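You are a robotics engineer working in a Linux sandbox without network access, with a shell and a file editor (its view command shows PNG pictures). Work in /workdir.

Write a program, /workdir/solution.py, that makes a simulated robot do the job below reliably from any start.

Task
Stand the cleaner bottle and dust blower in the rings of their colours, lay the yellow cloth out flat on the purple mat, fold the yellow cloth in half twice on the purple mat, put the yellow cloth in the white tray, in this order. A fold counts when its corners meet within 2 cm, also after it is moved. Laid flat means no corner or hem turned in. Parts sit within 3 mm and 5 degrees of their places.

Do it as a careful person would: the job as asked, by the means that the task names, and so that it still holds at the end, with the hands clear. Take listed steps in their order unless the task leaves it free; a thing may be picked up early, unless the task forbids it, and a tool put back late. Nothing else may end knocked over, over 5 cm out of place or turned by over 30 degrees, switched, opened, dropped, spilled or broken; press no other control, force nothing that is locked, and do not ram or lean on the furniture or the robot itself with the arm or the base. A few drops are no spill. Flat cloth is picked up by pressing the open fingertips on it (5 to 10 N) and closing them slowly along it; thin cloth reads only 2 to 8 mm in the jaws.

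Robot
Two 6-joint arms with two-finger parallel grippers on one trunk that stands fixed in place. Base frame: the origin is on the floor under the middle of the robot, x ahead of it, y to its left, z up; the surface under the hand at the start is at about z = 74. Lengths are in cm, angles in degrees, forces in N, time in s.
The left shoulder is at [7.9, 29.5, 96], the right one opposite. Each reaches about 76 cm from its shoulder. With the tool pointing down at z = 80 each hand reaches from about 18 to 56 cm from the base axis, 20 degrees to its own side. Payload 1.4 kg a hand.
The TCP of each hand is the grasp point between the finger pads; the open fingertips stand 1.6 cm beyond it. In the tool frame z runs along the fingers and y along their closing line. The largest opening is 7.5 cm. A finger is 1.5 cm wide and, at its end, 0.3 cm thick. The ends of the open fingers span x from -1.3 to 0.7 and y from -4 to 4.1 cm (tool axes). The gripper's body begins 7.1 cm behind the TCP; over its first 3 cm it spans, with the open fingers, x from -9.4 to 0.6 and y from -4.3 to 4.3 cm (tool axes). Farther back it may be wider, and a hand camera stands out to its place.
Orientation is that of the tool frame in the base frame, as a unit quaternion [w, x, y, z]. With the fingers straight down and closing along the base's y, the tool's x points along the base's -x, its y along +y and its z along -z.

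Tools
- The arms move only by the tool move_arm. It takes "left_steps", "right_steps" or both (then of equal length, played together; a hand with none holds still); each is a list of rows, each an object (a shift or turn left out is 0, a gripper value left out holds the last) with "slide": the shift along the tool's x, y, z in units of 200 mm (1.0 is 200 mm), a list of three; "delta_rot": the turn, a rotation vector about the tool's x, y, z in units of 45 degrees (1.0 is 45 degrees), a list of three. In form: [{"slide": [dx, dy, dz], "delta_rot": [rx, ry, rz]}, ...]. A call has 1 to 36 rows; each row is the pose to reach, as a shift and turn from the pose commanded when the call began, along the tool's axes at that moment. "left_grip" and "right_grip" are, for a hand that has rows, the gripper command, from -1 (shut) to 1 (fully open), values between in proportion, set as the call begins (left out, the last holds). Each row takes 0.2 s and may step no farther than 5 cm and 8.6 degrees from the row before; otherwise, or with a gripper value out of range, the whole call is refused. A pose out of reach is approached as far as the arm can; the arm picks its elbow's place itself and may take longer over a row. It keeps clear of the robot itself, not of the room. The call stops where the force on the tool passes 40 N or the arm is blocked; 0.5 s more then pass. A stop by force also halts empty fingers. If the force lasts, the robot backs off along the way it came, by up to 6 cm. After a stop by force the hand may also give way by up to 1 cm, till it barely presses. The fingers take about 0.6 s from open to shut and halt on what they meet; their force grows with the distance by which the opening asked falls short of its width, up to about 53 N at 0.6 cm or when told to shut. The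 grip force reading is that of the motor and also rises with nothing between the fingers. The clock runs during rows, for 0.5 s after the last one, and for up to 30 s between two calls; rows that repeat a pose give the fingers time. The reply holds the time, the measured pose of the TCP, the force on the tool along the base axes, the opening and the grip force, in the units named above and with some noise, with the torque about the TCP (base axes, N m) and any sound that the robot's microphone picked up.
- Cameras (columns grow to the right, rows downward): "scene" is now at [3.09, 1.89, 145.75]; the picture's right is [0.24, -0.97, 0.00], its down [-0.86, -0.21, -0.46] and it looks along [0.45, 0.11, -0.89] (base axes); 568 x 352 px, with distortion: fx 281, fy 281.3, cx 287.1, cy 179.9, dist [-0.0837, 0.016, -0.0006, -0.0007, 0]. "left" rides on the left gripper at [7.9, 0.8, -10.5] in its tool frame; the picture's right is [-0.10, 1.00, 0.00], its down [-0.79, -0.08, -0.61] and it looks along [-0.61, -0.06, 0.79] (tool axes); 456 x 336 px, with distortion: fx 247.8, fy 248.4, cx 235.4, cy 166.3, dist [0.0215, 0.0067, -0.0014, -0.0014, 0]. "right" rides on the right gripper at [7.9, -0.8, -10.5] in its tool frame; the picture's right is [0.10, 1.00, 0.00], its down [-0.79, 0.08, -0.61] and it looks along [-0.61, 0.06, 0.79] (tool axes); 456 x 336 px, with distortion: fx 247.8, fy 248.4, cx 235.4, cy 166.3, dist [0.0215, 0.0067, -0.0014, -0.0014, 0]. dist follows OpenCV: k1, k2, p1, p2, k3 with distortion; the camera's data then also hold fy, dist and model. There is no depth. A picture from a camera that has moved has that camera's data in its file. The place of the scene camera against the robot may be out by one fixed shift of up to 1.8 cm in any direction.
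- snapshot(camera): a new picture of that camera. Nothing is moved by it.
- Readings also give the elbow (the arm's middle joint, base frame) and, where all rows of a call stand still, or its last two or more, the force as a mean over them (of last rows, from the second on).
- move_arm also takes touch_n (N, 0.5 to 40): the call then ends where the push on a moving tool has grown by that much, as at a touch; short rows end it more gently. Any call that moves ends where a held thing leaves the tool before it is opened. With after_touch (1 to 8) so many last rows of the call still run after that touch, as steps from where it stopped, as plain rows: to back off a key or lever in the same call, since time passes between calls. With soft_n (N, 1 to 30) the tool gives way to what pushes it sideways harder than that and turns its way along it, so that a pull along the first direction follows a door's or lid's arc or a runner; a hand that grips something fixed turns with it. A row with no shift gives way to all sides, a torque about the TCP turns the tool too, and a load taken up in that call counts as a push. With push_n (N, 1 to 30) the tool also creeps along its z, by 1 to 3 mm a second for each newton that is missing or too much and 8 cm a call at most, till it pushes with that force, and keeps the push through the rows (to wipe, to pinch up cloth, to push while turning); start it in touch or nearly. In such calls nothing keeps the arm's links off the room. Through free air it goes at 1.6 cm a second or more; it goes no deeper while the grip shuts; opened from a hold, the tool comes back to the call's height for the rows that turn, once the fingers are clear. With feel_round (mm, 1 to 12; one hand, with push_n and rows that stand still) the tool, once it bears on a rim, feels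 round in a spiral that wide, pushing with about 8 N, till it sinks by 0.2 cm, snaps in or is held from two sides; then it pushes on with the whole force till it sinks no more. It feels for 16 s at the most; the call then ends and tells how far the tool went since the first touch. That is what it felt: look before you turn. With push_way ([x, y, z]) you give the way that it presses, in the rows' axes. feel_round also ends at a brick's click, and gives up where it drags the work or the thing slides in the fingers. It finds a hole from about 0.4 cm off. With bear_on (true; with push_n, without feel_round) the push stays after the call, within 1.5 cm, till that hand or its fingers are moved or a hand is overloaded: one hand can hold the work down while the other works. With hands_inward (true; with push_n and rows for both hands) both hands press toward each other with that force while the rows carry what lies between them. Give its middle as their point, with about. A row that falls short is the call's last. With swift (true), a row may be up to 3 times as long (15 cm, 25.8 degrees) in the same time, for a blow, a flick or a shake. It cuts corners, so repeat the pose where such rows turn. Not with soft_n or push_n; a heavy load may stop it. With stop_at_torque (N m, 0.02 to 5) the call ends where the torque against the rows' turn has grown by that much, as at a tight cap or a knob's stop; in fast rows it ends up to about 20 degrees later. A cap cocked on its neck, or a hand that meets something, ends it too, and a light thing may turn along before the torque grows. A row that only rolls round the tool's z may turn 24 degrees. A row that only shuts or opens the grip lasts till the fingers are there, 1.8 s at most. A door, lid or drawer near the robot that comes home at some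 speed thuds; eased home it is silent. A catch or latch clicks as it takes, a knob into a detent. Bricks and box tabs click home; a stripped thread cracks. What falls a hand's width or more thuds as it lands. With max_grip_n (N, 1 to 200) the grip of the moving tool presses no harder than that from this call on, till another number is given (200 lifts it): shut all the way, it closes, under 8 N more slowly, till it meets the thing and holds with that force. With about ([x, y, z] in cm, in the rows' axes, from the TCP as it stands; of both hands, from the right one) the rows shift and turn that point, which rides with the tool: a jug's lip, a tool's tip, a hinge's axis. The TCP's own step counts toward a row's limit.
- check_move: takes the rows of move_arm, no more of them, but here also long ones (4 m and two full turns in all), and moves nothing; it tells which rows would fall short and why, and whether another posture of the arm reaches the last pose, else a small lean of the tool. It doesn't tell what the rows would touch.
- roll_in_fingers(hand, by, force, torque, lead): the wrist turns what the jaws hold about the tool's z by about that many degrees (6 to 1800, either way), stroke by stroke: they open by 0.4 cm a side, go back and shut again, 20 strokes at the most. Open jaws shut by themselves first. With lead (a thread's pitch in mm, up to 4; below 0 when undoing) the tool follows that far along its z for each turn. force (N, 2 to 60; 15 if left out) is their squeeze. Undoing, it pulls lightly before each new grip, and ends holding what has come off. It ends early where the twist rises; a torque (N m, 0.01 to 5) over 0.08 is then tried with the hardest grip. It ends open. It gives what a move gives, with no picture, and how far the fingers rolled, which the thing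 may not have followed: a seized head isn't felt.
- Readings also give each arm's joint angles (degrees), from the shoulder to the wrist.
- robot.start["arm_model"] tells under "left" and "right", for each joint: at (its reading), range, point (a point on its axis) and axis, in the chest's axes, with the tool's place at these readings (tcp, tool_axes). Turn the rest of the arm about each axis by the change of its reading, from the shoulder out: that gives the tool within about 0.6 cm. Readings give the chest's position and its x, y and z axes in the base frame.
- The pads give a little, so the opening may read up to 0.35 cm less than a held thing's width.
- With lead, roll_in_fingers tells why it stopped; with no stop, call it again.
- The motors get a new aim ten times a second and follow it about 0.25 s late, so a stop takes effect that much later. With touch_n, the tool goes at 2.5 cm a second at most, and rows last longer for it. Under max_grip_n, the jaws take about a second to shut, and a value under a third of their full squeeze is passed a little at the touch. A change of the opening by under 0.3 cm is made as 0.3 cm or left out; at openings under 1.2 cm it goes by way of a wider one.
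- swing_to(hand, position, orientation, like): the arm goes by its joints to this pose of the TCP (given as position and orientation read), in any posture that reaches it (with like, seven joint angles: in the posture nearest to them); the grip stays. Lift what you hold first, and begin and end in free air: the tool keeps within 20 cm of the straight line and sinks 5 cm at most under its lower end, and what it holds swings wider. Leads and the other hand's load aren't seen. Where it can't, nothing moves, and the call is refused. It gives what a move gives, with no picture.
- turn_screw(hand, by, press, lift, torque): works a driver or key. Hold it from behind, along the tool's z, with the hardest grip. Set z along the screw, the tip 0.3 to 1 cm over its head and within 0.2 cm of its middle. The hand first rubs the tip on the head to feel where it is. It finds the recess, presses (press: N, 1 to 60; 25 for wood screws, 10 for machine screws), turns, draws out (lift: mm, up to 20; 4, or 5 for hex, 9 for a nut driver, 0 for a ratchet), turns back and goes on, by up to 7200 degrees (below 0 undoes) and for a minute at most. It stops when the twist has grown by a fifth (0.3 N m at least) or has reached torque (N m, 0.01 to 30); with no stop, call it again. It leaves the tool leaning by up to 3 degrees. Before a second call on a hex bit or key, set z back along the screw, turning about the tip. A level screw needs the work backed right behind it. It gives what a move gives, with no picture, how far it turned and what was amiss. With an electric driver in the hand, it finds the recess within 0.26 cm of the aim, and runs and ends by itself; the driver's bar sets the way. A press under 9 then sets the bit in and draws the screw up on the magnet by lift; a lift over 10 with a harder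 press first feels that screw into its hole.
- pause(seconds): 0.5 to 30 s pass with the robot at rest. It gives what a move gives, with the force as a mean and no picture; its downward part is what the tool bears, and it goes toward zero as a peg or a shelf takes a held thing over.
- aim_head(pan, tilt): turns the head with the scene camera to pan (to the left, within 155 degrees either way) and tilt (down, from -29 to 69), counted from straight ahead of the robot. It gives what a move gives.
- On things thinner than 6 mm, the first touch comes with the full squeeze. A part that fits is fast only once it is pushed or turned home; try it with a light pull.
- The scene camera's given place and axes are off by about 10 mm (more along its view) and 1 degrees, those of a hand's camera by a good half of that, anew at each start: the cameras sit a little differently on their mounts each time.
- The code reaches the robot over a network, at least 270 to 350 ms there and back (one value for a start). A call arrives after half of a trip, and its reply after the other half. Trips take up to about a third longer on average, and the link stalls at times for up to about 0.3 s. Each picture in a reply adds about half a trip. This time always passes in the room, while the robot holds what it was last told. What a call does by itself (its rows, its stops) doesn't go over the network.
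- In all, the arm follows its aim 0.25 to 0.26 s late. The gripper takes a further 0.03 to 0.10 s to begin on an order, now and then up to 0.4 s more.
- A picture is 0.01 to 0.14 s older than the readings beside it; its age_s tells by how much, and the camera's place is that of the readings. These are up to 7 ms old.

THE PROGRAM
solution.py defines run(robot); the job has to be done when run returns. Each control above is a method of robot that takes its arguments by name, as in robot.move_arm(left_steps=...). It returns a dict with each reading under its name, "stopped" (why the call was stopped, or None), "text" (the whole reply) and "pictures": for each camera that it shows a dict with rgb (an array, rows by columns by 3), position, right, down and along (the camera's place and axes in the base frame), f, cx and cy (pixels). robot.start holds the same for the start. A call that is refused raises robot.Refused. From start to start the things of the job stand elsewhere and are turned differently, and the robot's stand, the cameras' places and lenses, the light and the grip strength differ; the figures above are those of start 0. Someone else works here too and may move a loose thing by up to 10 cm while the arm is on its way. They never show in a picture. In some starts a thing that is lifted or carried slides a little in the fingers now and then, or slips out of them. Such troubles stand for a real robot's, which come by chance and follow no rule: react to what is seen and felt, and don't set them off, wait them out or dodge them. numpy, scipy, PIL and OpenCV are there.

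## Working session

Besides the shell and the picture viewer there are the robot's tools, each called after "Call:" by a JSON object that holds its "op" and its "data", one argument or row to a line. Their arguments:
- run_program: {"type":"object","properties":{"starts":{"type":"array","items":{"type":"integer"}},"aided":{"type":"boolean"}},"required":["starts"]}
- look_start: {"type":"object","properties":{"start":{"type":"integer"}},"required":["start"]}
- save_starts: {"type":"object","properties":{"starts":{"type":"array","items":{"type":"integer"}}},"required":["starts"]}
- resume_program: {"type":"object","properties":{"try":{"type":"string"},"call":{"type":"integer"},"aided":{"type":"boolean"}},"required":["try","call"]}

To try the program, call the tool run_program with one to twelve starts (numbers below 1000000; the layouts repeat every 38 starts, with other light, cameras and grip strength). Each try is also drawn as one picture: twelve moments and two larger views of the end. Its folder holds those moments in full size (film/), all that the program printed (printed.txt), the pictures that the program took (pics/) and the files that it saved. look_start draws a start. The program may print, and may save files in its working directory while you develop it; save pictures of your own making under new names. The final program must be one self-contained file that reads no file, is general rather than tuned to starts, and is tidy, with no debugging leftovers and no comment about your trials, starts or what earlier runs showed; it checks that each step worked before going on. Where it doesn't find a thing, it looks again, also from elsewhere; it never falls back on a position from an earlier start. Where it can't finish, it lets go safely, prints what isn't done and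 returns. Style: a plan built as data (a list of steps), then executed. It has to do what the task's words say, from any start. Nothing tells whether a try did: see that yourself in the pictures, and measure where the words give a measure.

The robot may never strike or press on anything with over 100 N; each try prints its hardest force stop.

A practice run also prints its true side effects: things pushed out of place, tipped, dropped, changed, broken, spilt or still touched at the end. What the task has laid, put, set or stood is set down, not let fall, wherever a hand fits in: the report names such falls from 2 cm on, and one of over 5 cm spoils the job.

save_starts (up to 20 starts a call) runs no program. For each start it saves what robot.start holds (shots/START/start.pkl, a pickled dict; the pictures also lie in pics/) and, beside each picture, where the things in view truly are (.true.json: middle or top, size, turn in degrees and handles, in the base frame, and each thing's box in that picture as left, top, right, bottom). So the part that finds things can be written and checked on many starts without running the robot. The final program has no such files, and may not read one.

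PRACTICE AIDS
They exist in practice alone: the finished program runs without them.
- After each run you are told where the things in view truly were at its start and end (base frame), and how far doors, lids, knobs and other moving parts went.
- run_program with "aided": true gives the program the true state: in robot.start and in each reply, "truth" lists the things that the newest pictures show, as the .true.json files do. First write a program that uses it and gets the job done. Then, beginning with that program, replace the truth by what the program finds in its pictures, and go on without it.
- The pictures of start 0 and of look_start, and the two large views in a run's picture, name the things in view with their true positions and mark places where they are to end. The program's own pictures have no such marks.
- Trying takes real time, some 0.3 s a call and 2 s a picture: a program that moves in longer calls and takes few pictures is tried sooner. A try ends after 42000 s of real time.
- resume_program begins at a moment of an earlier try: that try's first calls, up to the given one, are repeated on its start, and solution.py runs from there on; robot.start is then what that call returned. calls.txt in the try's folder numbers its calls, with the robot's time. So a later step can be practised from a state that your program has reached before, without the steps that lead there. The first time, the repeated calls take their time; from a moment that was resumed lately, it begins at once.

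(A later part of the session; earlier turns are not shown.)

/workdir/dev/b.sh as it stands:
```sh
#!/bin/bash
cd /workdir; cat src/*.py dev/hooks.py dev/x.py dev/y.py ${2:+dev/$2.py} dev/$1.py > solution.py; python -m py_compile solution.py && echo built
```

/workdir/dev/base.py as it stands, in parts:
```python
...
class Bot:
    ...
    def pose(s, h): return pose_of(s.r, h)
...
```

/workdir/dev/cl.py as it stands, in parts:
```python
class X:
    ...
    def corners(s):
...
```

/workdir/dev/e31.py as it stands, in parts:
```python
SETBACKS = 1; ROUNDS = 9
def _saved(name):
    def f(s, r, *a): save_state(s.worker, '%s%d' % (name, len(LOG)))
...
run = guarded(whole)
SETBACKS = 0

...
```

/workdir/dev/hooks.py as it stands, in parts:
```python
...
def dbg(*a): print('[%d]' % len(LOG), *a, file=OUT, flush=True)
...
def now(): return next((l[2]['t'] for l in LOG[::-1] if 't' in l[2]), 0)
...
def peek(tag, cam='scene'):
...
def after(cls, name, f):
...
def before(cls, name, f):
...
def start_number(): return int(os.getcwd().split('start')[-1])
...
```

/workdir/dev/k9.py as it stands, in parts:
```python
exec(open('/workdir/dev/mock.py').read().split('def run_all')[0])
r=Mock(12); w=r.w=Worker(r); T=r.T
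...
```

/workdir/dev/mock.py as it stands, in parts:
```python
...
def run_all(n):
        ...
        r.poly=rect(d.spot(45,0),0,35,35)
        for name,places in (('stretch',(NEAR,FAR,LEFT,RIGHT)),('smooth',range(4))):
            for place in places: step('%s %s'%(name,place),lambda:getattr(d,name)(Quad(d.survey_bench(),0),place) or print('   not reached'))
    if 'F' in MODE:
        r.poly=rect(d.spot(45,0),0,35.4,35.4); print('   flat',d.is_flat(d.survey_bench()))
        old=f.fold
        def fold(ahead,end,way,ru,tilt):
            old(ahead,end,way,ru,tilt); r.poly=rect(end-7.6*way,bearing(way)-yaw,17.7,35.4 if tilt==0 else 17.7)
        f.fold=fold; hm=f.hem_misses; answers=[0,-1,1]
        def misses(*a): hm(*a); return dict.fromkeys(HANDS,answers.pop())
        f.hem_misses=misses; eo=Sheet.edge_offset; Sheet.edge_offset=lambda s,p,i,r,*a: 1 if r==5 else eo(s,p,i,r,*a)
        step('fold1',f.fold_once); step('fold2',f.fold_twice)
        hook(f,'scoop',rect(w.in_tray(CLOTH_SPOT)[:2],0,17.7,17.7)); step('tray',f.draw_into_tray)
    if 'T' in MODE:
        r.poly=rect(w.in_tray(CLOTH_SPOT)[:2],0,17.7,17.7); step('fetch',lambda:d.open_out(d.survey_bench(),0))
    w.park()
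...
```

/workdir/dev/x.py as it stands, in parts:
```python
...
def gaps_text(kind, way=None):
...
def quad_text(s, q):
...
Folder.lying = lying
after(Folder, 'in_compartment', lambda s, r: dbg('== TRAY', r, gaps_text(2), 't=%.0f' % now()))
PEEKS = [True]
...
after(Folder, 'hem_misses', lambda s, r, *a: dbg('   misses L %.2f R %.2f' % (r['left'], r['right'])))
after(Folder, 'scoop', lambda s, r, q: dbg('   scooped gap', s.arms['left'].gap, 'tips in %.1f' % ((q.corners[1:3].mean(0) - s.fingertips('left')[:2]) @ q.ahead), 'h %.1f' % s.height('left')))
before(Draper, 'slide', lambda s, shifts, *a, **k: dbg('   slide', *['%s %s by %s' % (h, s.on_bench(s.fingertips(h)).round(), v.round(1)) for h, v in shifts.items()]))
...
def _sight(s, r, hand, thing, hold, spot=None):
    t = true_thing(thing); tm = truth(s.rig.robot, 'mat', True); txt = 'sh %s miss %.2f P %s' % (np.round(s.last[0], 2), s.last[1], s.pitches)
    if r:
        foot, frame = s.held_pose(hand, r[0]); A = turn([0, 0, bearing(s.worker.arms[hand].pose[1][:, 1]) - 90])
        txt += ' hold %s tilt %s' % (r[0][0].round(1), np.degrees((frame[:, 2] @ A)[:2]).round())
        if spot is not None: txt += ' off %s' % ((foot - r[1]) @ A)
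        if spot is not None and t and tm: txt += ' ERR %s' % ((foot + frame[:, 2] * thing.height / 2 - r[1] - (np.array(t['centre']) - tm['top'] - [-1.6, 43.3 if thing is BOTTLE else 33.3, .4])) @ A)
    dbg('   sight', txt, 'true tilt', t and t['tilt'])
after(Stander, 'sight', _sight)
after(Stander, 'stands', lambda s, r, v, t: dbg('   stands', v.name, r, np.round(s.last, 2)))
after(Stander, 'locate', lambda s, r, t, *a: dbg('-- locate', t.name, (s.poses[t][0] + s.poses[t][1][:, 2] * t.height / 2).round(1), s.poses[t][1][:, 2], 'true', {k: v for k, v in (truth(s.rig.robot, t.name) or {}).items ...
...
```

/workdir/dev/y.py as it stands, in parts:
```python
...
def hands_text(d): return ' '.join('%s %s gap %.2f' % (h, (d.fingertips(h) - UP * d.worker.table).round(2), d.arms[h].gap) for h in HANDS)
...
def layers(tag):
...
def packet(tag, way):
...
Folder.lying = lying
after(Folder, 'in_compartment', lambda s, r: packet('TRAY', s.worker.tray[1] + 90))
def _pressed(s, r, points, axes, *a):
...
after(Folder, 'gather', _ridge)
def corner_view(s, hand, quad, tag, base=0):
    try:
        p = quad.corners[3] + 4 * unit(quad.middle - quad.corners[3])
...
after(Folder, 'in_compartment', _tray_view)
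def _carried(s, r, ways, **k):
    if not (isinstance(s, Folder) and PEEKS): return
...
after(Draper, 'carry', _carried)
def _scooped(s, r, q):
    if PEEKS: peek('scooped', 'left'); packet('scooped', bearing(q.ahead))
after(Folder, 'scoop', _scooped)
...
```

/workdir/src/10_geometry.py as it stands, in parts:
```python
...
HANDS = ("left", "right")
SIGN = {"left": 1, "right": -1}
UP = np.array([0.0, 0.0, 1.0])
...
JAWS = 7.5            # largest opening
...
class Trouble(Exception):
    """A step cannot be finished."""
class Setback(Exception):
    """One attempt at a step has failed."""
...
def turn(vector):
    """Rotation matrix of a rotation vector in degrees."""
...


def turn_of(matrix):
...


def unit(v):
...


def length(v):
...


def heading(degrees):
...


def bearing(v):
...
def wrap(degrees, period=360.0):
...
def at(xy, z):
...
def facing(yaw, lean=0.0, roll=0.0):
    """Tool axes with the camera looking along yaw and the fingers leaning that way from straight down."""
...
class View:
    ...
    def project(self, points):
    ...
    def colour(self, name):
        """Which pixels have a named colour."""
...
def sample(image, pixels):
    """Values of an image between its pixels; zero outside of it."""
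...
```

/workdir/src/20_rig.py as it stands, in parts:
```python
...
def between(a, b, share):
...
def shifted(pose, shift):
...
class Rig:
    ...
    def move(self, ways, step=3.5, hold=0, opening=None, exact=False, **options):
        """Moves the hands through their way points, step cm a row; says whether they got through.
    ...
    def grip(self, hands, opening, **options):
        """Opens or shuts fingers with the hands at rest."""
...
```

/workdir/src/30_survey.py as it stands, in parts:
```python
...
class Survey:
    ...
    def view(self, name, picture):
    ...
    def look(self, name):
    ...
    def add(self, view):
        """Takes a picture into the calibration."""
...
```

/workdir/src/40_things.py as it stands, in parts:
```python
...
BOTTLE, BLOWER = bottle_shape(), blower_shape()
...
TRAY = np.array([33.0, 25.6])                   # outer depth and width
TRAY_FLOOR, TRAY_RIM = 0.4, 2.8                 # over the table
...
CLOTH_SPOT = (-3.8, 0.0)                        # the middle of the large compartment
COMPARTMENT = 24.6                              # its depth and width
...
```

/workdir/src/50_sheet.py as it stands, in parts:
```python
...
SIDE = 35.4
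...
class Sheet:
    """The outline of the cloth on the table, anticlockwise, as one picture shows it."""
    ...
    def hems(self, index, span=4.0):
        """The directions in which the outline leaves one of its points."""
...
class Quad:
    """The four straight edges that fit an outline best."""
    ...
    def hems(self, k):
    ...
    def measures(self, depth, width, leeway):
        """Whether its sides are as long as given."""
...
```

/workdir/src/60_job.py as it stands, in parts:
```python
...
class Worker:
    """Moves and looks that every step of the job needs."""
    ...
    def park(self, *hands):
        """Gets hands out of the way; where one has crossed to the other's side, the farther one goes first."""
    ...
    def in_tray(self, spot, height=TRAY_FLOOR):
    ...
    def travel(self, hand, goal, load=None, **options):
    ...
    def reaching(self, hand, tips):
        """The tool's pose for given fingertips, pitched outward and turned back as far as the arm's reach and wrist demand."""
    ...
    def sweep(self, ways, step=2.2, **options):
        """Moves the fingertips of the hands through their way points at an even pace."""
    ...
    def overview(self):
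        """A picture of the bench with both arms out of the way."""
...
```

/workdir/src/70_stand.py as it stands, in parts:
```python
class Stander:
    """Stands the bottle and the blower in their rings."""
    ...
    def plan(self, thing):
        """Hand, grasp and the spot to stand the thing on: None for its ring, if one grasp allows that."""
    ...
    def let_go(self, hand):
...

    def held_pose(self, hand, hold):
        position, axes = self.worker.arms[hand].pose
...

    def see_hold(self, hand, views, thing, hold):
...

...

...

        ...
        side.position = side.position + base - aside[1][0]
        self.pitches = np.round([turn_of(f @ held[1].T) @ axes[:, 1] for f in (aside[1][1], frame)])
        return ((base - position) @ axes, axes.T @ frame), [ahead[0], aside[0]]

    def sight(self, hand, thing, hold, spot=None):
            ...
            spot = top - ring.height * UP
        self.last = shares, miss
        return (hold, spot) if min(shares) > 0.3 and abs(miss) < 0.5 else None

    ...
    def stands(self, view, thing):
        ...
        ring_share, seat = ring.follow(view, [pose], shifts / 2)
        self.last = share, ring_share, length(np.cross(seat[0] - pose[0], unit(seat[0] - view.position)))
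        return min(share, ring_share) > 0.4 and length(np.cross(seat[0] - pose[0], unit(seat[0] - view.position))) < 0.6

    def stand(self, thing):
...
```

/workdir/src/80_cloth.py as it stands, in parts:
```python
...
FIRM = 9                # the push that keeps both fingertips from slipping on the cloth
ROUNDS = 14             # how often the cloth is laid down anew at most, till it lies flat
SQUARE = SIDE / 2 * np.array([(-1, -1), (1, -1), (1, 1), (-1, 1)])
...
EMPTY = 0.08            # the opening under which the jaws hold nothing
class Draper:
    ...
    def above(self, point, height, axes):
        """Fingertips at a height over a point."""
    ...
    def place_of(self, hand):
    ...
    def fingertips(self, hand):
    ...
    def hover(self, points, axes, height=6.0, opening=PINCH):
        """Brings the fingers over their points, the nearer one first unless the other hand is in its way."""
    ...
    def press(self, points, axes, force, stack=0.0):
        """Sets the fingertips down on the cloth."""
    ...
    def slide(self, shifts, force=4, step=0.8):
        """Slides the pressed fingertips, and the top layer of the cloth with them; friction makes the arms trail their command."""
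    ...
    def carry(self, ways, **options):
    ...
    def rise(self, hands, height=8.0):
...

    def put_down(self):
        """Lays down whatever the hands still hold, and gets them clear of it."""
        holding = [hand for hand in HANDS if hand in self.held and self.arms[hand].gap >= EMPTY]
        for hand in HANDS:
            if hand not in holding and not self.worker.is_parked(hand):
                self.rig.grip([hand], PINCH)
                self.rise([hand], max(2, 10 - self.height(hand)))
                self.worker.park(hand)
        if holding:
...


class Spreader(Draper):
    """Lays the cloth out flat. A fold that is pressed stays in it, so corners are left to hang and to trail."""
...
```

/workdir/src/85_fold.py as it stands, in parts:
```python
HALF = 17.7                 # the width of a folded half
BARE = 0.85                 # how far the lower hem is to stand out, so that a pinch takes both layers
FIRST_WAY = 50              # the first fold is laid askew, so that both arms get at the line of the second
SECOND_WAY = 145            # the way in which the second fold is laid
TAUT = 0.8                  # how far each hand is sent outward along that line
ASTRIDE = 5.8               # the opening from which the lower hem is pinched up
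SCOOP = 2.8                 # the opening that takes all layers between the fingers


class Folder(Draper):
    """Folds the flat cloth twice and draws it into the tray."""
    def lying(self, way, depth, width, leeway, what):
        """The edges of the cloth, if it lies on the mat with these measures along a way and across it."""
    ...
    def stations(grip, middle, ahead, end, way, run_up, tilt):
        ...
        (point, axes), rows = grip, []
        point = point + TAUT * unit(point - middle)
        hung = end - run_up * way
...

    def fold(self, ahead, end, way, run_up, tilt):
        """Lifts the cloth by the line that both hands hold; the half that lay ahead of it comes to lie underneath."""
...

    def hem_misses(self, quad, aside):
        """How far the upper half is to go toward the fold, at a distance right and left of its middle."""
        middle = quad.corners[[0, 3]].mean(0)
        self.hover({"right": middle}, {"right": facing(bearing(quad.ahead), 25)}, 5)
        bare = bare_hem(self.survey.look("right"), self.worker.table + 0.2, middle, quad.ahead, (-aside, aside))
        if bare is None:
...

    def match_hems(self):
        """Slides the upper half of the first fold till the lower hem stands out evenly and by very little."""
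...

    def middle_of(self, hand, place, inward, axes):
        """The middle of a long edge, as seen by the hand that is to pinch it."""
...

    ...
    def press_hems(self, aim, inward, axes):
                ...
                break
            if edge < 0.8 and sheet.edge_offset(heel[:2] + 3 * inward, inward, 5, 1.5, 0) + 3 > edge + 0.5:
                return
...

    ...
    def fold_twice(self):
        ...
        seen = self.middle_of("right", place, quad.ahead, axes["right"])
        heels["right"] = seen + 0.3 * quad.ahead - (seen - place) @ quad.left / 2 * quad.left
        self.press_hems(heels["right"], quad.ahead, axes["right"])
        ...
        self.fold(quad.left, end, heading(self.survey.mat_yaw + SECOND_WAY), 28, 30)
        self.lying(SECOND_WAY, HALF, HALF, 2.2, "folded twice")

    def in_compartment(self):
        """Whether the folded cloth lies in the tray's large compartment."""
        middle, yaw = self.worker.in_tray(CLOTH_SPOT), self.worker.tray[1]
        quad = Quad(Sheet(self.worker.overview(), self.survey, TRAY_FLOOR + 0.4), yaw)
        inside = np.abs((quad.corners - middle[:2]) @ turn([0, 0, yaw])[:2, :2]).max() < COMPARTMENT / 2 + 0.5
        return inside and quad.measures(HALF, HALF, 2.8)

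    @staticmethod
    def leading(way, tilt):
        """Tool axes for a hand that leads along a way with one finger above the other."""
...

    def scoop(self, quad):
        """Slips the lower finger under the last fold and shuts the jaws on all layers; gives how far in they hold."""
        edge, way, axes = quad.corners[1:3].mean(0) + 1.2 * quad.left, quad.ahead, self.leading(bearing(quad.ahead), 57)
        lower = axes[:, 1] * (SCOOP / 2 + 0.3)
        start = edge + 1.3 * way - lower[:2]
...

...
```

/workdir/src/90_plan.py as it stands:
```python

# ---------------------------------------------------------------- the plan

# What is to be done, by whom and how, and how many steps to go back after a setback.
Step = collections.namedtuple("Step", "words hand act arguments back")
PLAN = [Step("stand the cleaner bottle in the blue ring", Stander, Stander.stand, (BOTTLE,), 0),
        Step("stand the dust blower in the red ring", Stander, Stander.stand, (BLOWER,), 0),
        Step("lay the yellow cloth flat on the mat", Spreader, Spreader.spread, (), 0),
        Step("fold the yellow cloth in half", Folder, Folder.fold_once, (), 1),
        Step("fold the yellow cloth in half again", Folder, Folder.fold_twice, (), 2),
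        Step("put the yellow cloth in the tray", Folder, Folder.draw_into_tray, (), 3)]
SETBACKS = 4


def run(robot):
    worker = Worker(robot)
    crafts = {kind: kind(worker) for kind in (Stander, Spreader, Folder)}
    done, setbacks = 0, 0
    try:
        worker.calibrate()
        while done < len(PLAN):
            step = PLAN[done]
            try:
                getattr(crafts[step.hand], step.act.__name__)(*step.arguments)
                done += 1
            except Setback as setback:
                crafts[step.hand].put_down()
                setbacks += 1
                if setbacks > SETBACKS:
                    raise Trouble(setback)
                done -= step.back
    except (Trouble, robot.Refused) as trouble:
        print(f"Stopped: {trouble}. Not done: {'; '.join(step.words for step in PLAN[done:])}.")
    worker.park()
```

```bash
cd /workdir && python - <<'EOF'
import re
def sub(path, old, new, count=1):
    s=open(path).read(); assert s.count(old)>=1, (path, old[:50]); open(path,'w').write(s.replace(old,new,count))
sub('src/70_stand.py','''        self.pitches = np.round([turn_of(f @ held[1].T) @ axes[:, 1] for f in (aside[1][1], frame)])\n''','')
sub('src/70_stand.py','''        self.last = shares, miss\n''','')
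sub('src/70_stand.py','''        self.last = share, ring_share, length(np.cross(seat[0] - pose[0], unit(seat[0] - view.position)))\n''','')
sub('dev/x.py',"txt = 'sh %s miss %.2f P %s' % (np.round(s.last[0], 2), s.last[1], s.pitches)","txt = ''")
sub('dev/x.py',"v.name, r, np.round(s.last, 2))","v.name, r)")
open('src/50_sheet.py','a').write('''

def upper_layer(view, z, corner, hems):
    """Places, counted along both hems from the outline's corner, from which the top layer runs on; lower ones lie in its shade."""
    ticks = np.arange(-3, 11, 0.05)
    pixels = view.project(at(corner + ticks[:, None, None] * hems[0] + ticks[:, None] * hems[1], z))
    yellow = cv2.medianBlur(sample(view.colour("yellow"), pixels), 5) > 0.5
    if not yellow[:140, :140].any():
        raise Setback("the yellow cloth is not where it was seen")
    light = np.log(sample(view.rgb @ np.float32([0.5, 0.5, 0]), pixels) + 1)
    rises = [np.gradient(cv2.GaussianBlur(light, (0, 0), x, sigmaY=y), 0.05, axis=axis) for axis, (x, y) in enumerate(((6, 1.5), (1.5, 6)))]
    unbroken = cv2.blur(np.float32((np.maximum(*rises) > 0.24) | ~yellow), (70, 70), anchor=(0, 0)) < 0.028
    return 0.05 * (np.argwhere(unbroken) - np.argwhere(yellow[:140, :140]).min(0))
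''')
F='src/85_fold.py'
s=open(F).read()
a=s.index('    def match_hems(self):'); b=s.index('    def middle_of(')
s=s[:a]+'''    def look_at_corner(self, hand, quad, k, floor=0.0):
        """Places near a corner from which the top layer runs on, as a hand sees them from close by."""
        inward = unit(quad.hems(k).sum(0))
        tips = self.above(quad.corners[k] + 3.5 * inward, 8, facing(bearing(inward), 12))
        self.worker.travel(hand, self.worker.reaching(hand, tips), opening=JAWS)
        return upper_layer(self.survey.look(hand), self.worker.table + floor + 0.2, quad.corners[k], quad.hems(k))

    def side_miss(self, quad):
        """How far the upper half is to go to the left, by how much of the lower one shows at either end."""
        left, right = self.look_at_corner("left", quad, 3), self.look_at_corner("right", quad, 0)[:, ::-1]
        return np.subtract(*(places[places[:, 1] < 4, 0].min(initial=3) for places in (left, right)))

    def slide_upper(self, quad, depths, shifts):
        """Presses both hands on the upper half, each at some distance from the fold, and slides it."""
        points = {hand: quad.corners[1:3].mean(0) - depths[hand] * quad.ahead + sign * ASIDE * quad.left for hand, sign in SIGN.items()}
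        ends = {hand: self.above(points[hand] + shifts[hand] + 2.5 * quad.ahead, 0, facing(bearing(-quad.left), 8)) for hand in HANDS}
        axes = {hand: self.worker.reaching(hand, end)[1] for hand, end in ends.items()}
        self.hover(points, axes, 3.5, opening=0)
        self.press(points, axes, 4, 0.3)
        self.slide({hand: shift for hand, shift in shifts.items() if length(shift) > 0.15})
        self.rise(HANDS, 5)

    def match_hems(self):
        """Slides the upper half of the first fold till the lower hem stands out evenly and by very little, and the ends are flush."""
        for attempt in range(8):
            quad = self.lying(FIRST_WAY, HALF + 0.5, SIDE + 0.5, 3.5, "folded")
            misses, slack = self.hem_misses(quad), 1 + attempt / 6
            if abs(misses["left"] + misses["right"]) > 0.45 * slack or abs(misses["left"] - misses["right"]) > 0.55 * slack:
                depths = {hand: 4 if miss > -0.2 else 13 for hand, miss in misses.items()}
                drift, twist = 0.25 * np.clip(min(misses.values()), 0, 2), (misses["left"] - misses["right"]) / (2 * ASIDE)
                self.slide_upper(quad, depths, {hand: (miss + np.clip(2 * miss, -0.25, LAG[hand])) * quad.ahead +
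                                                (drift + twist * depths[hand]) * quad.left for hand, miss in misses.items()})
                continue
            miss = self.side_miss(quad)
            if abs(miss) < 0.4 * slack:
                return
            self.slide_upper(quad, dict.fromkeys(HANDS, 13), dict.fromkeys(HANDS, (miss + 0.3 * np.sign(miss)) * quad.left))
        raise Setback("the hems of the yellow cloth do not meet")

'''+s[b:]
open(F,'w').write(s)
sub(F,'''    def hem_misses(self, quad, aside):
        """How far the upper half is to go toward the fold, at a distance right and left of its middle."""''','''    def hem_misses(self, quad):
        """How far each hand is to slide the upper half toward the fold."""''')
sub(F,'(-aside, aside))','(-ASIDE, ASIDE))')
sub(F,'''FIRST_WAY = 50 ''','''ASIDE = 12.7                # how far from its middle the hands press on the upper half to slide it
LAG = {"left": 0.6, "right": 0.05}      # how far it stays behind them, as the left arm gives more that way
FIRST_WAY = 50 ''')
sub(F,'''TAUT = 0.8                  # how far each hand is sent outward along that line\n''','''TAUT = 0.8                  # how far each hand is sent outward along a fold's line at least\n''')
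sub(F,'''SCOOP = 2.8                 # the opening that takes all layers between the fingers\n''','''SCOOP = 2.8                 # the opening that takes all layers between the fingers
OFF_MIDDLE = 1.2            # how far toward the hems they are taken
MEET = 2.0                  # how far apart the corners of the folded cloth may be\n''')
sub(F,"point = point + TAUT * unit(point - middle)","point = middle + max(length(point - middle) + TAUT, HALF / 2 - 0.2) * unit(point - middle)")
sub(F,"if edge < 0.8 and","if edge < 0.5 and")
sub(F,"seen + 0.3 * quad.ahead","seen + 0.6 * quad.ahead")
sub(F,'''        self.lying(SECOND_WAY, HALF, HALF, 2.2, "folded twice")

    def in_compartment(self):
        """Whether the folded cloth lies in the tray's large compartment."""
        middle, yaw = self.worker.in_tray(CLOTH_SPOT), self.worker.tray[1]
        quad = Quad(Sheet(self.worker.overview(), self.survey, TRAY_FLOOR + 0.4), yaw)
        inside = np.abs((quad.corners - middle[:2]) @ turn([0, 0, yaw])[:2, :2]).max() < COMPARTMENT / 2 + 0.5
        return inside and quad.measures(HALF, HALF, 2.8)
''','''        self.check_corners("right", self.lying(SECOND_WAY, HALF, HALF, 2.2, "folded twice"), 0, HALF + 0.9)

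    def check_corners(self, hand, quad, floor, longest):
        """Makes sure that all four corners meet: the top one is looked at, a hidden one that falls short leaves the outline too long."""
        if length(self.look_at_corner(hand, quad, 3, floor)).min(initial=np.inf) > MEET or quad.sides.max() > longest:
            raise Setback("the corners of the yellow cloth do not meet")

    def lying_in_tray(self):
        """The edges of the cloth, if it lies folded in the tray's large compartment."""
        middle, yaw = self.worker.in_tray(CLOTH_SPOT), self.worker.tray[1]
        quad = Quad(Sheet(self.worker.overview(), self.survey, TRAY_FLOOR + 0.4), yaw + 90)
        if np.abs((quad.tips - middle[:2]) @ turn([0, 0, yaw])[:2, :2]).max() > COMPARTMENT / 2 + 1 or not quad.measures(HALF, HALF, 2.8):
            raise Setback("the yellow cloth does not lie folded in the tray")
        return quad
''')
s=open(F).read()
a=s.index('    def scoop(self, quad):')
s=s[:a]+'''    def scoop(self):
        """Slips the lower finger under the last fold and shuts the jaws on all layers; gives the way out and how far in they hold."""
        for attempt in range(3):
            quad = self.lying(SECOND_WAY, HALF, HALF, 2.2, "folded twice")
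            edge, way, axes = quad.corners[1:3].mean(0) + OFF_MIDDLE * quad.left, quad.ahead, self.leading(bearing(quad.ahead), 57)
            lower, force = axes[:, 1] * (SCOOP / 2 + 0.3), 3 + 2 * attempt
            start = edge + 1.3 * way - lower[:2] - 1.5 * attempt * quad.left
            self.hover({"left": start + way}, {"left": axes}, 5, SCOOP)
            self.press({"left": start}, {"left": axes}, force, -lower[2])
            self.slide({"left": -3.3 * way}, force, step=0.2)
            self.slide({"left": 0.8 * way}, 3, step=0.3)
            self.rig.grip(["left"], 0)
            if self.arms["left"].gap >= EMPTY:
                self.held.add("left")
                return way, (edge - self.fingertips("left")[:2]) @ way
            self.rise(["left"])
        raise Setback("the fingers do not get under the yellow cloth")

    def draw_into_tray(self):
        """Draws the cloth by its last fold over the tray's rim, so that its layers stay together."""
        worker, (out, depth) = self.worker, self.scoop()
        first, last, end = bearing(out), worker.tray[1] + 90, HALF / 2 + 0.8 - depth
        way = [self.above(self.place_of("left") + 5 * unit(out + heading(last)), 3, self.leading(first + wrap(last - first) / 4, 52))]
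        way += [(worker.in_tray((CLOTH_SPOT[0] - OFF_MIDDLE, aside), height), self.leading(last + askew, tilt))
                for aside, height, askew, tilt in ((-19, 5, 15, 48), (-12, 5.5, 5, 46), (end - 8, 4.5, 0, 44), (end, 2.4, 0, 36))]
        self.carry({"left": way}, step=1.2, hold=1)
        self.rig.grip(["left"], 2)
        worker.sweep({"left": [shifted(way[-1], at(2.8 * heading(last), 3.4))]}, step=0.8)
        self.rise(["left"])
        self.check_corners("left", self.lying_in_tray(), TRAY_FLOOR, HALF + 1.4)
'''
open(F,'w').write(s)
open('src/90_plan.py','w').write('''

# ---------------------------------------------------------------- the plan

# What is to be done and how, how the hands are emptied if that fails, and how many steps to go back then.
Step = collections.namedtuple("Step", "words act let_go back")
SETBACKS = 9


def build_plan(worker):
    stander, spreader, folder = Stander(worker), Spreader(worker), Folder(worker)
    return [Step("survey the bench", worker.calibrate, worker.park, 0),
            Step("stand the cleaner bottle in the blue ring", lambda: stander.stand(BOTTLE), stander.put_down, 0),
            Step("stand the dust blower in the red ring", lambda: stander.stand(BLOWER), stander.put_down, 0),
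            Step("lay the yellow cloth flat on the mat", spreader.spread, spreader.put_down, 0),
            Step("fold the yellow cloth in half", folder.fold_once, folder.put_down, 1),
            Step("fold the yellow cloth in half again", folder.fold_twice, folder.put_down, 2),
            Step("put the yellow cloth in the tray", folder.draw_into_tray, folder.put_down, 3)]


def execute(plan, robot):
    done, setbacks = 0, 0
    while done < len(plan):
        step = plan[done]
        try:
            step.act()
            done += 1
        except (Setback, Trouble, robot.Refused) as failure:
            step.let_go()
            setbacks += 1
            if isinstance(failure, Trouble) or setbacks > SETBACKS:
                print(f"Stopped: {failure}. Not done: {'; '.join(step.words for step in plan[done:])}.")
                return
            done -= step.back
            print(f"Once more, since {failure}: {plan[done].words}.")


def run(robot):
    worker = Worker(robot)
    execute(build_plan(worker), robot)
    worker.park()
''')
sub('src/70_stand.py','''    def held_pose(self, hand, hold):''','''    def put_down(self):
        """Lowers whatever the hands still hold till it bears on something, and lets go of it."""
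        for hand in filter(self.holding, HANDS):
            position, axes = self.worker.arms[hand].goal
            self.rig.move({hand: (at(position[:2], self.worker.table + 3), axes)}, step=0.5, touch_n=6)
            self.let_go(hand)

    def held_pose(self, hand, hold):''')
sub('src/80_cloth.py','ROUNDS = 14 ','ROUNDS = 24 ')
EOF
grep -n "def at" -A6 src/10_geometry.py; grep -n "def unit" -A4 src/10_geometry.py; sed -n '/-- draw_into_tray/,$p' runs/149_start10/dbg.txt | cut -c1-200 | head -20; python dev/tv.py x1.2 c4 w14 149_start10:419,432 149_start16:377 149_start5:326
```

```text
67:def at(xy, z):
68-    xy = np.asarray(xy, float)[..., :2]
69-    return np.concatenate([xy, np.broadcast_to(z, xy.shape[:-1])[..., None]], -1)
70-
71-
72-def facing(yaw, lean=0.0, roll=0.0):
73-    """Tool axes with the camera looking along yaw and the fingers leaning that way from straight down."""
41:def unit(v):
42-    v = np.asarray(v, float)
43-    return v / (np.linalg.norm(v, axis=-1, keepdims=True) + 1e-12)
44-
45-
[419] -- draw_into_tray () t=850
[420]   <folded_twice> t=850 open 0.27 top 2.5 (44.0 -5.1 0.1) (44.0 -8.0 0.3) (44.2 -8.2 0.1) (44.3 -5.0 0.1) sides [2.9 0.3 3.2 0.3]
[420]    lying folded twice ang [103. 127. 113. 109.] tipsides [17.3 17.6 16.  16.8] sides [18.9 18.1 17.3 18.2] ragged 1.0 blunt [1.  1.5 0.9 0.5] mid [43.8  3.8] yaw 141
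[420] >> PACKET max 3.20 (-0.0 0.0 0.1) (0.2 -0.3 0.1) (1.9 2.4 0.1) (1.7 2.4 0.3)
[425]    pressed left off [-0.12 -0.16] h 1.42
[425]    slide left [36.  9.] by [ 2.6 -2.1]
[427]    slide left [39.  7.] by [-0.6  0.5]
[431]    scooped gap 0.0 tips in 2.1 h 0.4
[432] >> scooped max 3.20 (-0.0 0.0 0.1) (0.2 -0.3 0.1) (2.1 2.3 0.1) (2.0 2.3 0.3)
[432]    margin left -1.3 at [30.48 49.77 76.41]
[434]   !! SETBACK the yellow cloth did not come along carry<g<carry<draw_into_tray
[434] -- put_down () t=887
[435]    margin left -0.8 at [30.48 49.77 77.91]
[437] == END t=893
```

View /workdir/view/a.png

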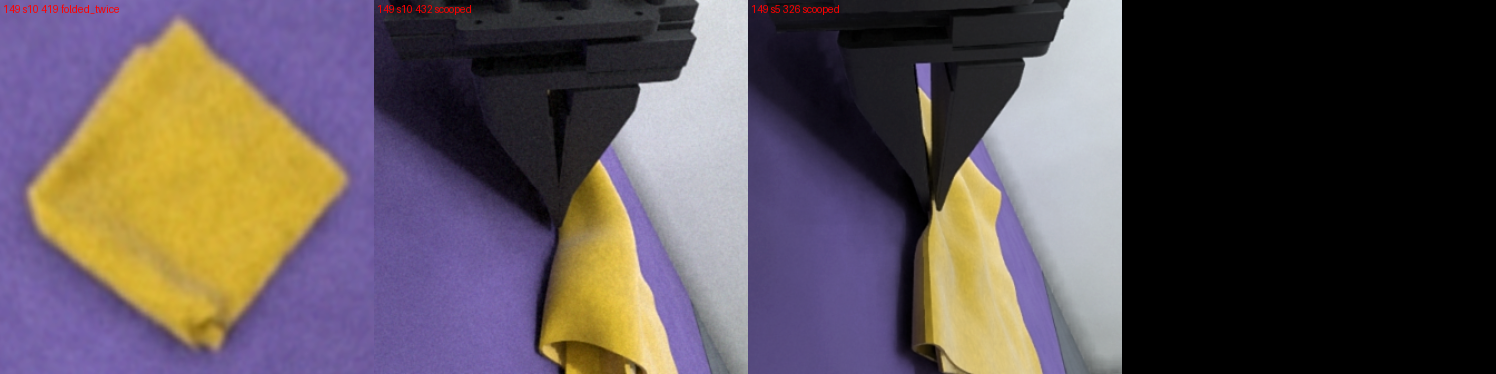

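```bash
cd /workdir && python - <<'EOF'
def sub(path, old, new, count=1):
    s=open(path).read(); assert s.count(old)>=1, (path, old[:50]); open(path,'w').write(s.replace(old,new,count))
F='src/85_fold.py'
sub(F,"for attempt in range(3):\n            quad = self.lying(SECOND_WAY","for force, back in ((3, 0.8), (5, 0.5), (7, 0.2)):\n            quad = self.lying(SECOND_WAY")
sub(F,"lower, force = axes[:, 1] * (SCOOP / 2 + 0.3), 3 + 2 * attempt","lower = axes[:, 1] * (SCOOP / 2 + 0.3)")
sub(F," - lower[:2] - 1.5 * attempt * quad.left"," - lower[:2]")
sub(F,'{"left": 0.8 * way}','{"left": back * way}')
X='dev/x.py'; Y='dev/y.py'
sub(X,"after(Folder, 'in_compartment', lambda s, r: dbg('== TRAY', r, gaps_text(2), 't=%.0f' % now()))","after(Folder, 'lying_in_tray', lambda s, r: dbg('   in tray', quad_text(s, r), 't=%.0f' % now()))")
sub(X,"after(Folder, 'scoop', lambda s, r, q: dbg('   scooped gap', s.arms['left'].gap, 'tips in %.1f' % ((q.corners[1:3].mean(0) - s.fingertips('left')[:2]) @ q.ahead), 'h %.1f' % s.height('left')))","after(Folder, 'scoop', lambda s, r: dbg('   scooped gap', s.arms['left'].gap, 'tips in %.1f' % r[1], 'h %.1f' % s.height('left')))")
sub(Y,"after(Folder, 'in_compartment', lambda","after(Folder, 'lying_in_tray', lambda")
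s=open(Y).read(); a=s.index('def corner_view'); b=s.index('def _carried')
s=s[:a]+'''SEEN = [0]
def _looked(s, r, hand, quad, k, *a):
    SEEN[0] = length(r).min(initial=9); dbg('   corner', hand, k, r[length(r).argmin()] if len(r) else None, '%.2f' % SEEN[0])
after(Folder, 'look_at_corner', _looked)
after(Folder, 'side_miss', lambda s, r, q: dbg('   side miss %.2f' % r))
'''+s[b:]
open(Y,'w').write(s)
sub(Y,"def _scooped(s, r, q):\n    if PEEKS: peek('scooped', 'left'); packet('scooped', bearing(q.ahead))","def _scooped(s, r):\n    if PEEKS: peek('scooped', 'left'); packet('scooped', bearing(r[0]))")
M='dev/mock.py'
sub(M,"answers=[0,-1,1]","answers=[0,0,-1,1]; sm=f.side_miss; sa=[0,1]; f.side_miss=lambda q:(print('   side',sm(q)),sa.pop())[1]")
e=open('dev/e31.py').read()
e=e[:e.index('SETBACKS = 0')].replace('SETBACKS = 1; ROUNDS = 9\n','')
open('dev/e103.py','w').write(e+'''
CAP = [1500, 1150]
def _cap(s, *a):
    if isinstance(s, Spreader) and now() > CAP[0]: raise Trouble('time cap')
before(Spreader, 'lay_by_hem', _cap); before(Spreader, 'open_out', _cap); before(Spreader, 'trail', _cap)
def _again(s):
    dbg('== ATTEMPT t=%.0f' % now()); TRIES.append(1)
    if now() > CAP[1]: raise Trouble('time cap')
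TRIES = []
before(Spreader, 'spread', _again)
_check = Folder.check_corners
def check_corners(s, hand, quad, floor, longest):
    try: _check(s, hand, quad, floor, longest); ok = True
    except Setback: ok = False
    dbg('== %s %s seen %.2f longest %.1f t=%.0f' % ('TRAY' if floor else 'FOLD', 'ok' if ok else 'BAD', SEEN[0], quad.sides.max(), now()))
    if (not floor and (SEEN[0] > 3.2 or quad.sides.max() > 19.5)) or (floor and now() < CAP[1]): raise Setback('again')
Folder.check_corners = check_corners
_carry2 = Folder.carry
def carry(s, ways, **k):
    f = sys._getframe(1)
    if f.f_code.co_name == 'draw_into_tray':
        way = list(ways['left']); high = (start_number() + len(TRIES)) % 2; dbg('>> draw', 'HIGH' if high else 'LOW')
        if high: way[2:4] = [shifted(way[2], 1.5 * UP), shifted(between(way[2], way[3], .65), 5.5 * UP), shifted(way[3], 5 * UP)]
        PEEKS.clear(); _carry2(s, {'left': way}, **k); PEEKS.append(1); return
    PEEKS.clear()
    try: _carry2(s, ways, **k)
    finally: PEEKS.append(1)
    dbg('   apart told %.2f is %.2f' % (length(s.place_of('left') - s.place_of('right')), length((s.fingertips('left') - s.fingertips('right'))[:2])), hands_text(s))
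    if f.f_code.co_name == 'fold':
        peek('carried'); packet('carried', bearing(f.f_locals['way'])) if f.f_locals['tilt'] else layers('carried')
Folder.carry = carry
''')
EOF
python dev/mock.py FT 0 5 27 1 3 28 2 2>&1 | cut -c1-200; bash dev/b.sh e103
```

```text
start 0 mat [54.6  8.6] tray [-14.   38.3]
   reach True [40, 42]
   flat True
     park<overview<survey_bench<lying<match_hems<fold_once<step {'left free': '-0.4@11/16'}
     look_at_corner<side_miss<<lambda><match_hems<fold_once<step {'room': '-1.0@14/15'}
   side 0.0
     bear_down<slide<slide_upper<match_hems<fold_once<step {'left free': '-0.0@1/3'}
     bear_down<slide<slide_upper<match_hems<fold_once<step {'left free': '-0.0@0/1'}
     rise<slide_upper<match_hems<fold_once<step {'left free': '-0.0@0/3'}
     look_at_corner<side_miss<<lambda><match_hems<fold_once<step {'room': '-1.0@14/15'}
   side 0.0
   fold1 ok 152s
   fold2 ok 78s
     grip<draw_into_tray<step {'left free': '-0.5@0/1'}
     draw_into_tray<step {'left free': '-0.4@0/6'}
   tray ok 45s
   fetch ok 32s
start 5 mat [59.6  3.6] tray [-14.   38.3]
   reach True [41, 41]
   flat True
     hover<slide_upper<match_hems<fold_once<step {'room': '-0.4@14/17'}
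     press<slide_upper<match_hems<fold_once<step {'room': '-0.2@0/1'}
     press<slide_upper<match_hems<fold_once<step {'room': '-0.2@2/3'}
     bear_down<settle<press<slide_upper<match_hems<fold_once<step {'room': '-0.2@0/4'}
     bear_down<settle<press<slide_upper<match_hems<fold_once<step {'room': '-0.2@0/4'}
     bear_down<slide<slide_upper<match_hems<fold_once<step {'room': '-0.2@0/4'}
     bear_down<slide<slide_upper<match_hems<fold_once<step {'room': '-0.2@0/1'}
     rise<slide_upper<match_hems<fold_once<step {'room': '-0.2@1/3'}
     look_at_corner<side_miss<<lambda><match_hems<fold_once<step {'room': '-1.0@13/14', 'left free': '-1.2@3/14'}
   side 0.0
     look_at_corner<side_miss<<lambda><match_hems<fold_once<step {'room': '-1.0@13/14', 'left free': '-1.2@3/14'}
   side 0.0
   fold1 ok 153s
   fold2 ok 81s
     grip<draw_into_tray<step {'left free': '-0.6@0/1'}
     draw_into_tray<step {'left free': '-0.5@0/6'}
   tray ok 44s
   fetch ok 32s
start 27 mat [54.6 -6.4] tray [-14.   38.3]
   reach True [42, 40]
   flat True
     look_at_corner<side_miss<<lambda><match_hems<fold_once<step {'room': '-1.1@15/16', 'left free': '-1.3@4/16'}
   side 0.0
     bear_down<slide<slide_upper<match_hems<fold_once<step {'left free': '-0.1@1/3'}
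     bear_down<slide<slide_upper<match_hems<fold_once<step {'left free': '-0.1@0/1'}
     rise<slide_upper<match_hems<fold_once<step {'left free': '-0.1@0/3'}
     look_at_corner<side_miss<<lambda><match_hems<fold_once<step {'room': '-1.1@15/16', 'left free': '-1.3@4/16'}
   side 0.0
   fold1 ok 156s
   fold2 ok 79s
     grip<draw_into_tray<step {'left free': '-0.8@0/1'}
     draw_into_tray<step {'left free': '-0.8@0/6'}
   tray ok 45s
     press<pinch<take<take_second<take_shoulder<open_out<<lambda><step {'left free': '-0.4@2/3'}
     bear_down<settle<press<pinch<take<take_second<take_shoulder<open_out<<lambda><step {'left free': '-0.4@0/4'}
     bear_down<settle<press<pinch<take<take_second<take_shoulder<open_out<<lambda><step {'left free': '-0.6@0/4'}
     bear_down<gather<pinch<take<take_second<take_shoulder<open_out<<lambda><step {'left free': '-0.4@0/6'}
     pinch<take<take_second<take_shoulder<open_out<<lambda><step {'left free': '-0.2@0/2'}
     lay_roughly<open_out<<lambda><step {'left free': '-3.0@14/15'}
     carry_pair<lay_roughly<open_out<<lambda><step {'left free': '-1.2@0/21', 'right free': '-6.8@16/21'}
     carry_pair<lay_roughly<open_out<<lambda><step {'right free': '-9.9@19/26'}
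     trail<take_shoulder<open_out<<lambda><step {'right free': '-9.2@0/36'}
   fetch SETBACK no hand gets at the yellow cloth
start 1 mat [49.6 -1.4] tray [-14.   38.3]
   reach True [41, 41]
   flat True
     look_at_corner<side_miss<<lambda><match_hems<fold_once<step {'room': '-1.1@16/17'}
     look_at_corner<side_miss<<lambda><match_hems<fold_once<step {'room': '-0.0@0/10'}
   side 0.0
     look_at_corner<side_miss<<lambda><match_hems<fold_once<step {'room': '-1.1@16/17'}
     look_at_corner<side_miss<<lambda><match_hems<fold_once<step {'room': '-0.0@0/10'}
   side 0.0
   fold1 ok 155s
   fold2 ok 78s
     draw_into_tray<step {'left free': '-0.5@16/36'}
     grip<draw_into_tray<step {'left free': '-0.8@0/1'}
     draw_into_tray<step {'left free': '-0.8@0/6'}
   tray ok 45s
   fetch ok 33s
start 3 mat [49.6  3.6] tray [-14.   38.3]
   reach True [41, 41]
   flat True
     park<overview<survey_bench<lying<match_hems<fold_once<step {'left free': '-0.4@11/16'}
     look_at_corner<side_miss<<lambda><match_hems<fold_once<step {'room': '-1.0@14/15'}
   side 0.0
     bear_down<slide<slide_upper<match_hems<fold_once<step {'left free': '-0.1@1/3'}
     bear_down<slide<slide_upper<match_hems<fold_once<step {'left free': '-0.1@0/1'}
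     rise<slide_upper<match_hems<fold_once<step {'left free': '-0.1@0/3'}
     look_at_corner<side_miss<<lambda><match_hems<fold_once<step {'room': '-1.0@14/15'}
   side 0.0
   fold1 ok 153s
   fold2 ok 78s
     draw_into_tray<step {'left free': '-0.5@16/36'}
     grip<draw_into_tray<step {'left free': '-0.8@0/1'}
     draw_into_tray<step {'left free': '-0.8@0/6'}
   tray ok 45s
   fetch ok 33s
start 28 mat [54.6  8.6] tray [-9.6 20.1]
   reach True [42, 40]
   flat True
     look_at_corner<side_miss<<lambda><match_hems<fold_once<step {'room': '-1.1@15/16', 'left free': '-1.1@3/16'}
   side 0.0
     bear_down<slide<slide_upper<match_hems<fold_once<step {'left free': '-0.1@1/3'}
     bear_down<slide<slide_upper<match_hems<fold_once<step {'left free': '-0.1@0/1'}
     rise<slide_upper<match_hems<fold_once<step {'left free': '-0.1@0/3'}
     look_at_corner<side_miss<<lambda><match_hems<fold_once<step {'room': '-1.1@15/16', 'left free': '-1.1@3/16'}
   side 0.0
   fold1 ok 153s
   fold2 ok 82s
     grip<draw_into_tray<step {'left free': '-0.8@0/1'}
     draw_into_tray<step {'left free': '-0.8@0/6'}
   tray ok 46s
     carry_pair<lay_roughly<open_out<<lambda><step {'right free': '-25.3@28/33'}
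     carry_pair<lay_roughly<open_out<<lambda><step {'right free': '-28.7@18/26'}
     trail<take_shoulder<open_out<<lambda><step {'right free': '-27.4@0/36'}
   fetch SETBACK no hand gets at the yellow cloth
start 2 mat [49.6  8.6] tray [-14.   38.3]
   reach True [40, 42]
   flat True
     park<overview<survey_bench<lying<match_hems<fold_once<step {'left free': '-0.4@11/16'}
     look_at_corner<side_miss<<lambda><match_hems<fold_once<step {'room': '-1.1@14/15'}
   side 0.0
     look_at_corner<side_miss<<lambda><match_hems<fold_once<step {'room': '-1.1@14/15'}
   side 0.0
   fold1 ok 152s
   fold2 ok 78s
     draw_into_tray<step {'left free': '-0.5@19/36'}
     grip<draw_into_tray<step {'left free': '-0.7@0/1'}
     draw_into_tray<step {'left free': '-0.6@0/6'}
   tray ok 45s
   fetch ok 32s
built
```

```bash
cd /workdir && sed -i 's/left, right = self.look_at_corner("left", quad, 3), self.look_at_corner("right", quad, 0)\[:, ::-1\]/right, left = self.look_at_corner("right", quad, 0)[:, ::-1], self.look_at_corner("left", quad, 3)/' src/85_fold.py && python dev/mock.py F 5 27 2 2>&1 | grep -v "rise\|bear_down\|press" | cut -c1-200; bash dev/b.sh e103; mkdir -p old/v16 && cp src/*.py old/v16/
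```

```text
start 5 mat [59.6  3.6] tray [-14.   38.3]
   reach True [41, 41]
   flat True
     hover<slide_upper<match_hems<fold_once<step {'room': '-0.4@14/17'}
   side 0.0
   side 0.0
   fold1 ok 154s
   fold2 ok 81s
     grip<draw_into_tray<step {'left free': '-0.6@0/1'}
     draw_into_tray<step {'left free': '-0.5@0/6'}
   tray ok 44s
start 27 mat [54.6 -6.4] tray [-14.   38.3]
   reach True [42, 40]
   flat True
   side 0.0
   side 0.0
   fold1 ok 157s
   fold2 ok 79s
     grip<draw_into_tray<step {'left free': '-0.8@0/1'}
     draw_into_tray<step {'left free': '-0.8@0/6'}
   tray ok 45s
start 2 mat [49.6  8.6] tray [-14.   38.3]
   reach True [40, 42]
   flat True
     park<overview<survey_bench<lying<match_hems<fold_once<step {'left free': '-0.4@11/16'}
   side 0.0
   side 0.0
   fold1 ok 152s
   fold2 ok 78s
     draw_into_tray<step {'left free': '-0.5@19/36'}
     grip<draw_into_tray<step {'left free': '-0.7@0/1'}
     draw_into_tray<step {'left free': '-0.6@0/6'}
   tray ok 45s
built
```

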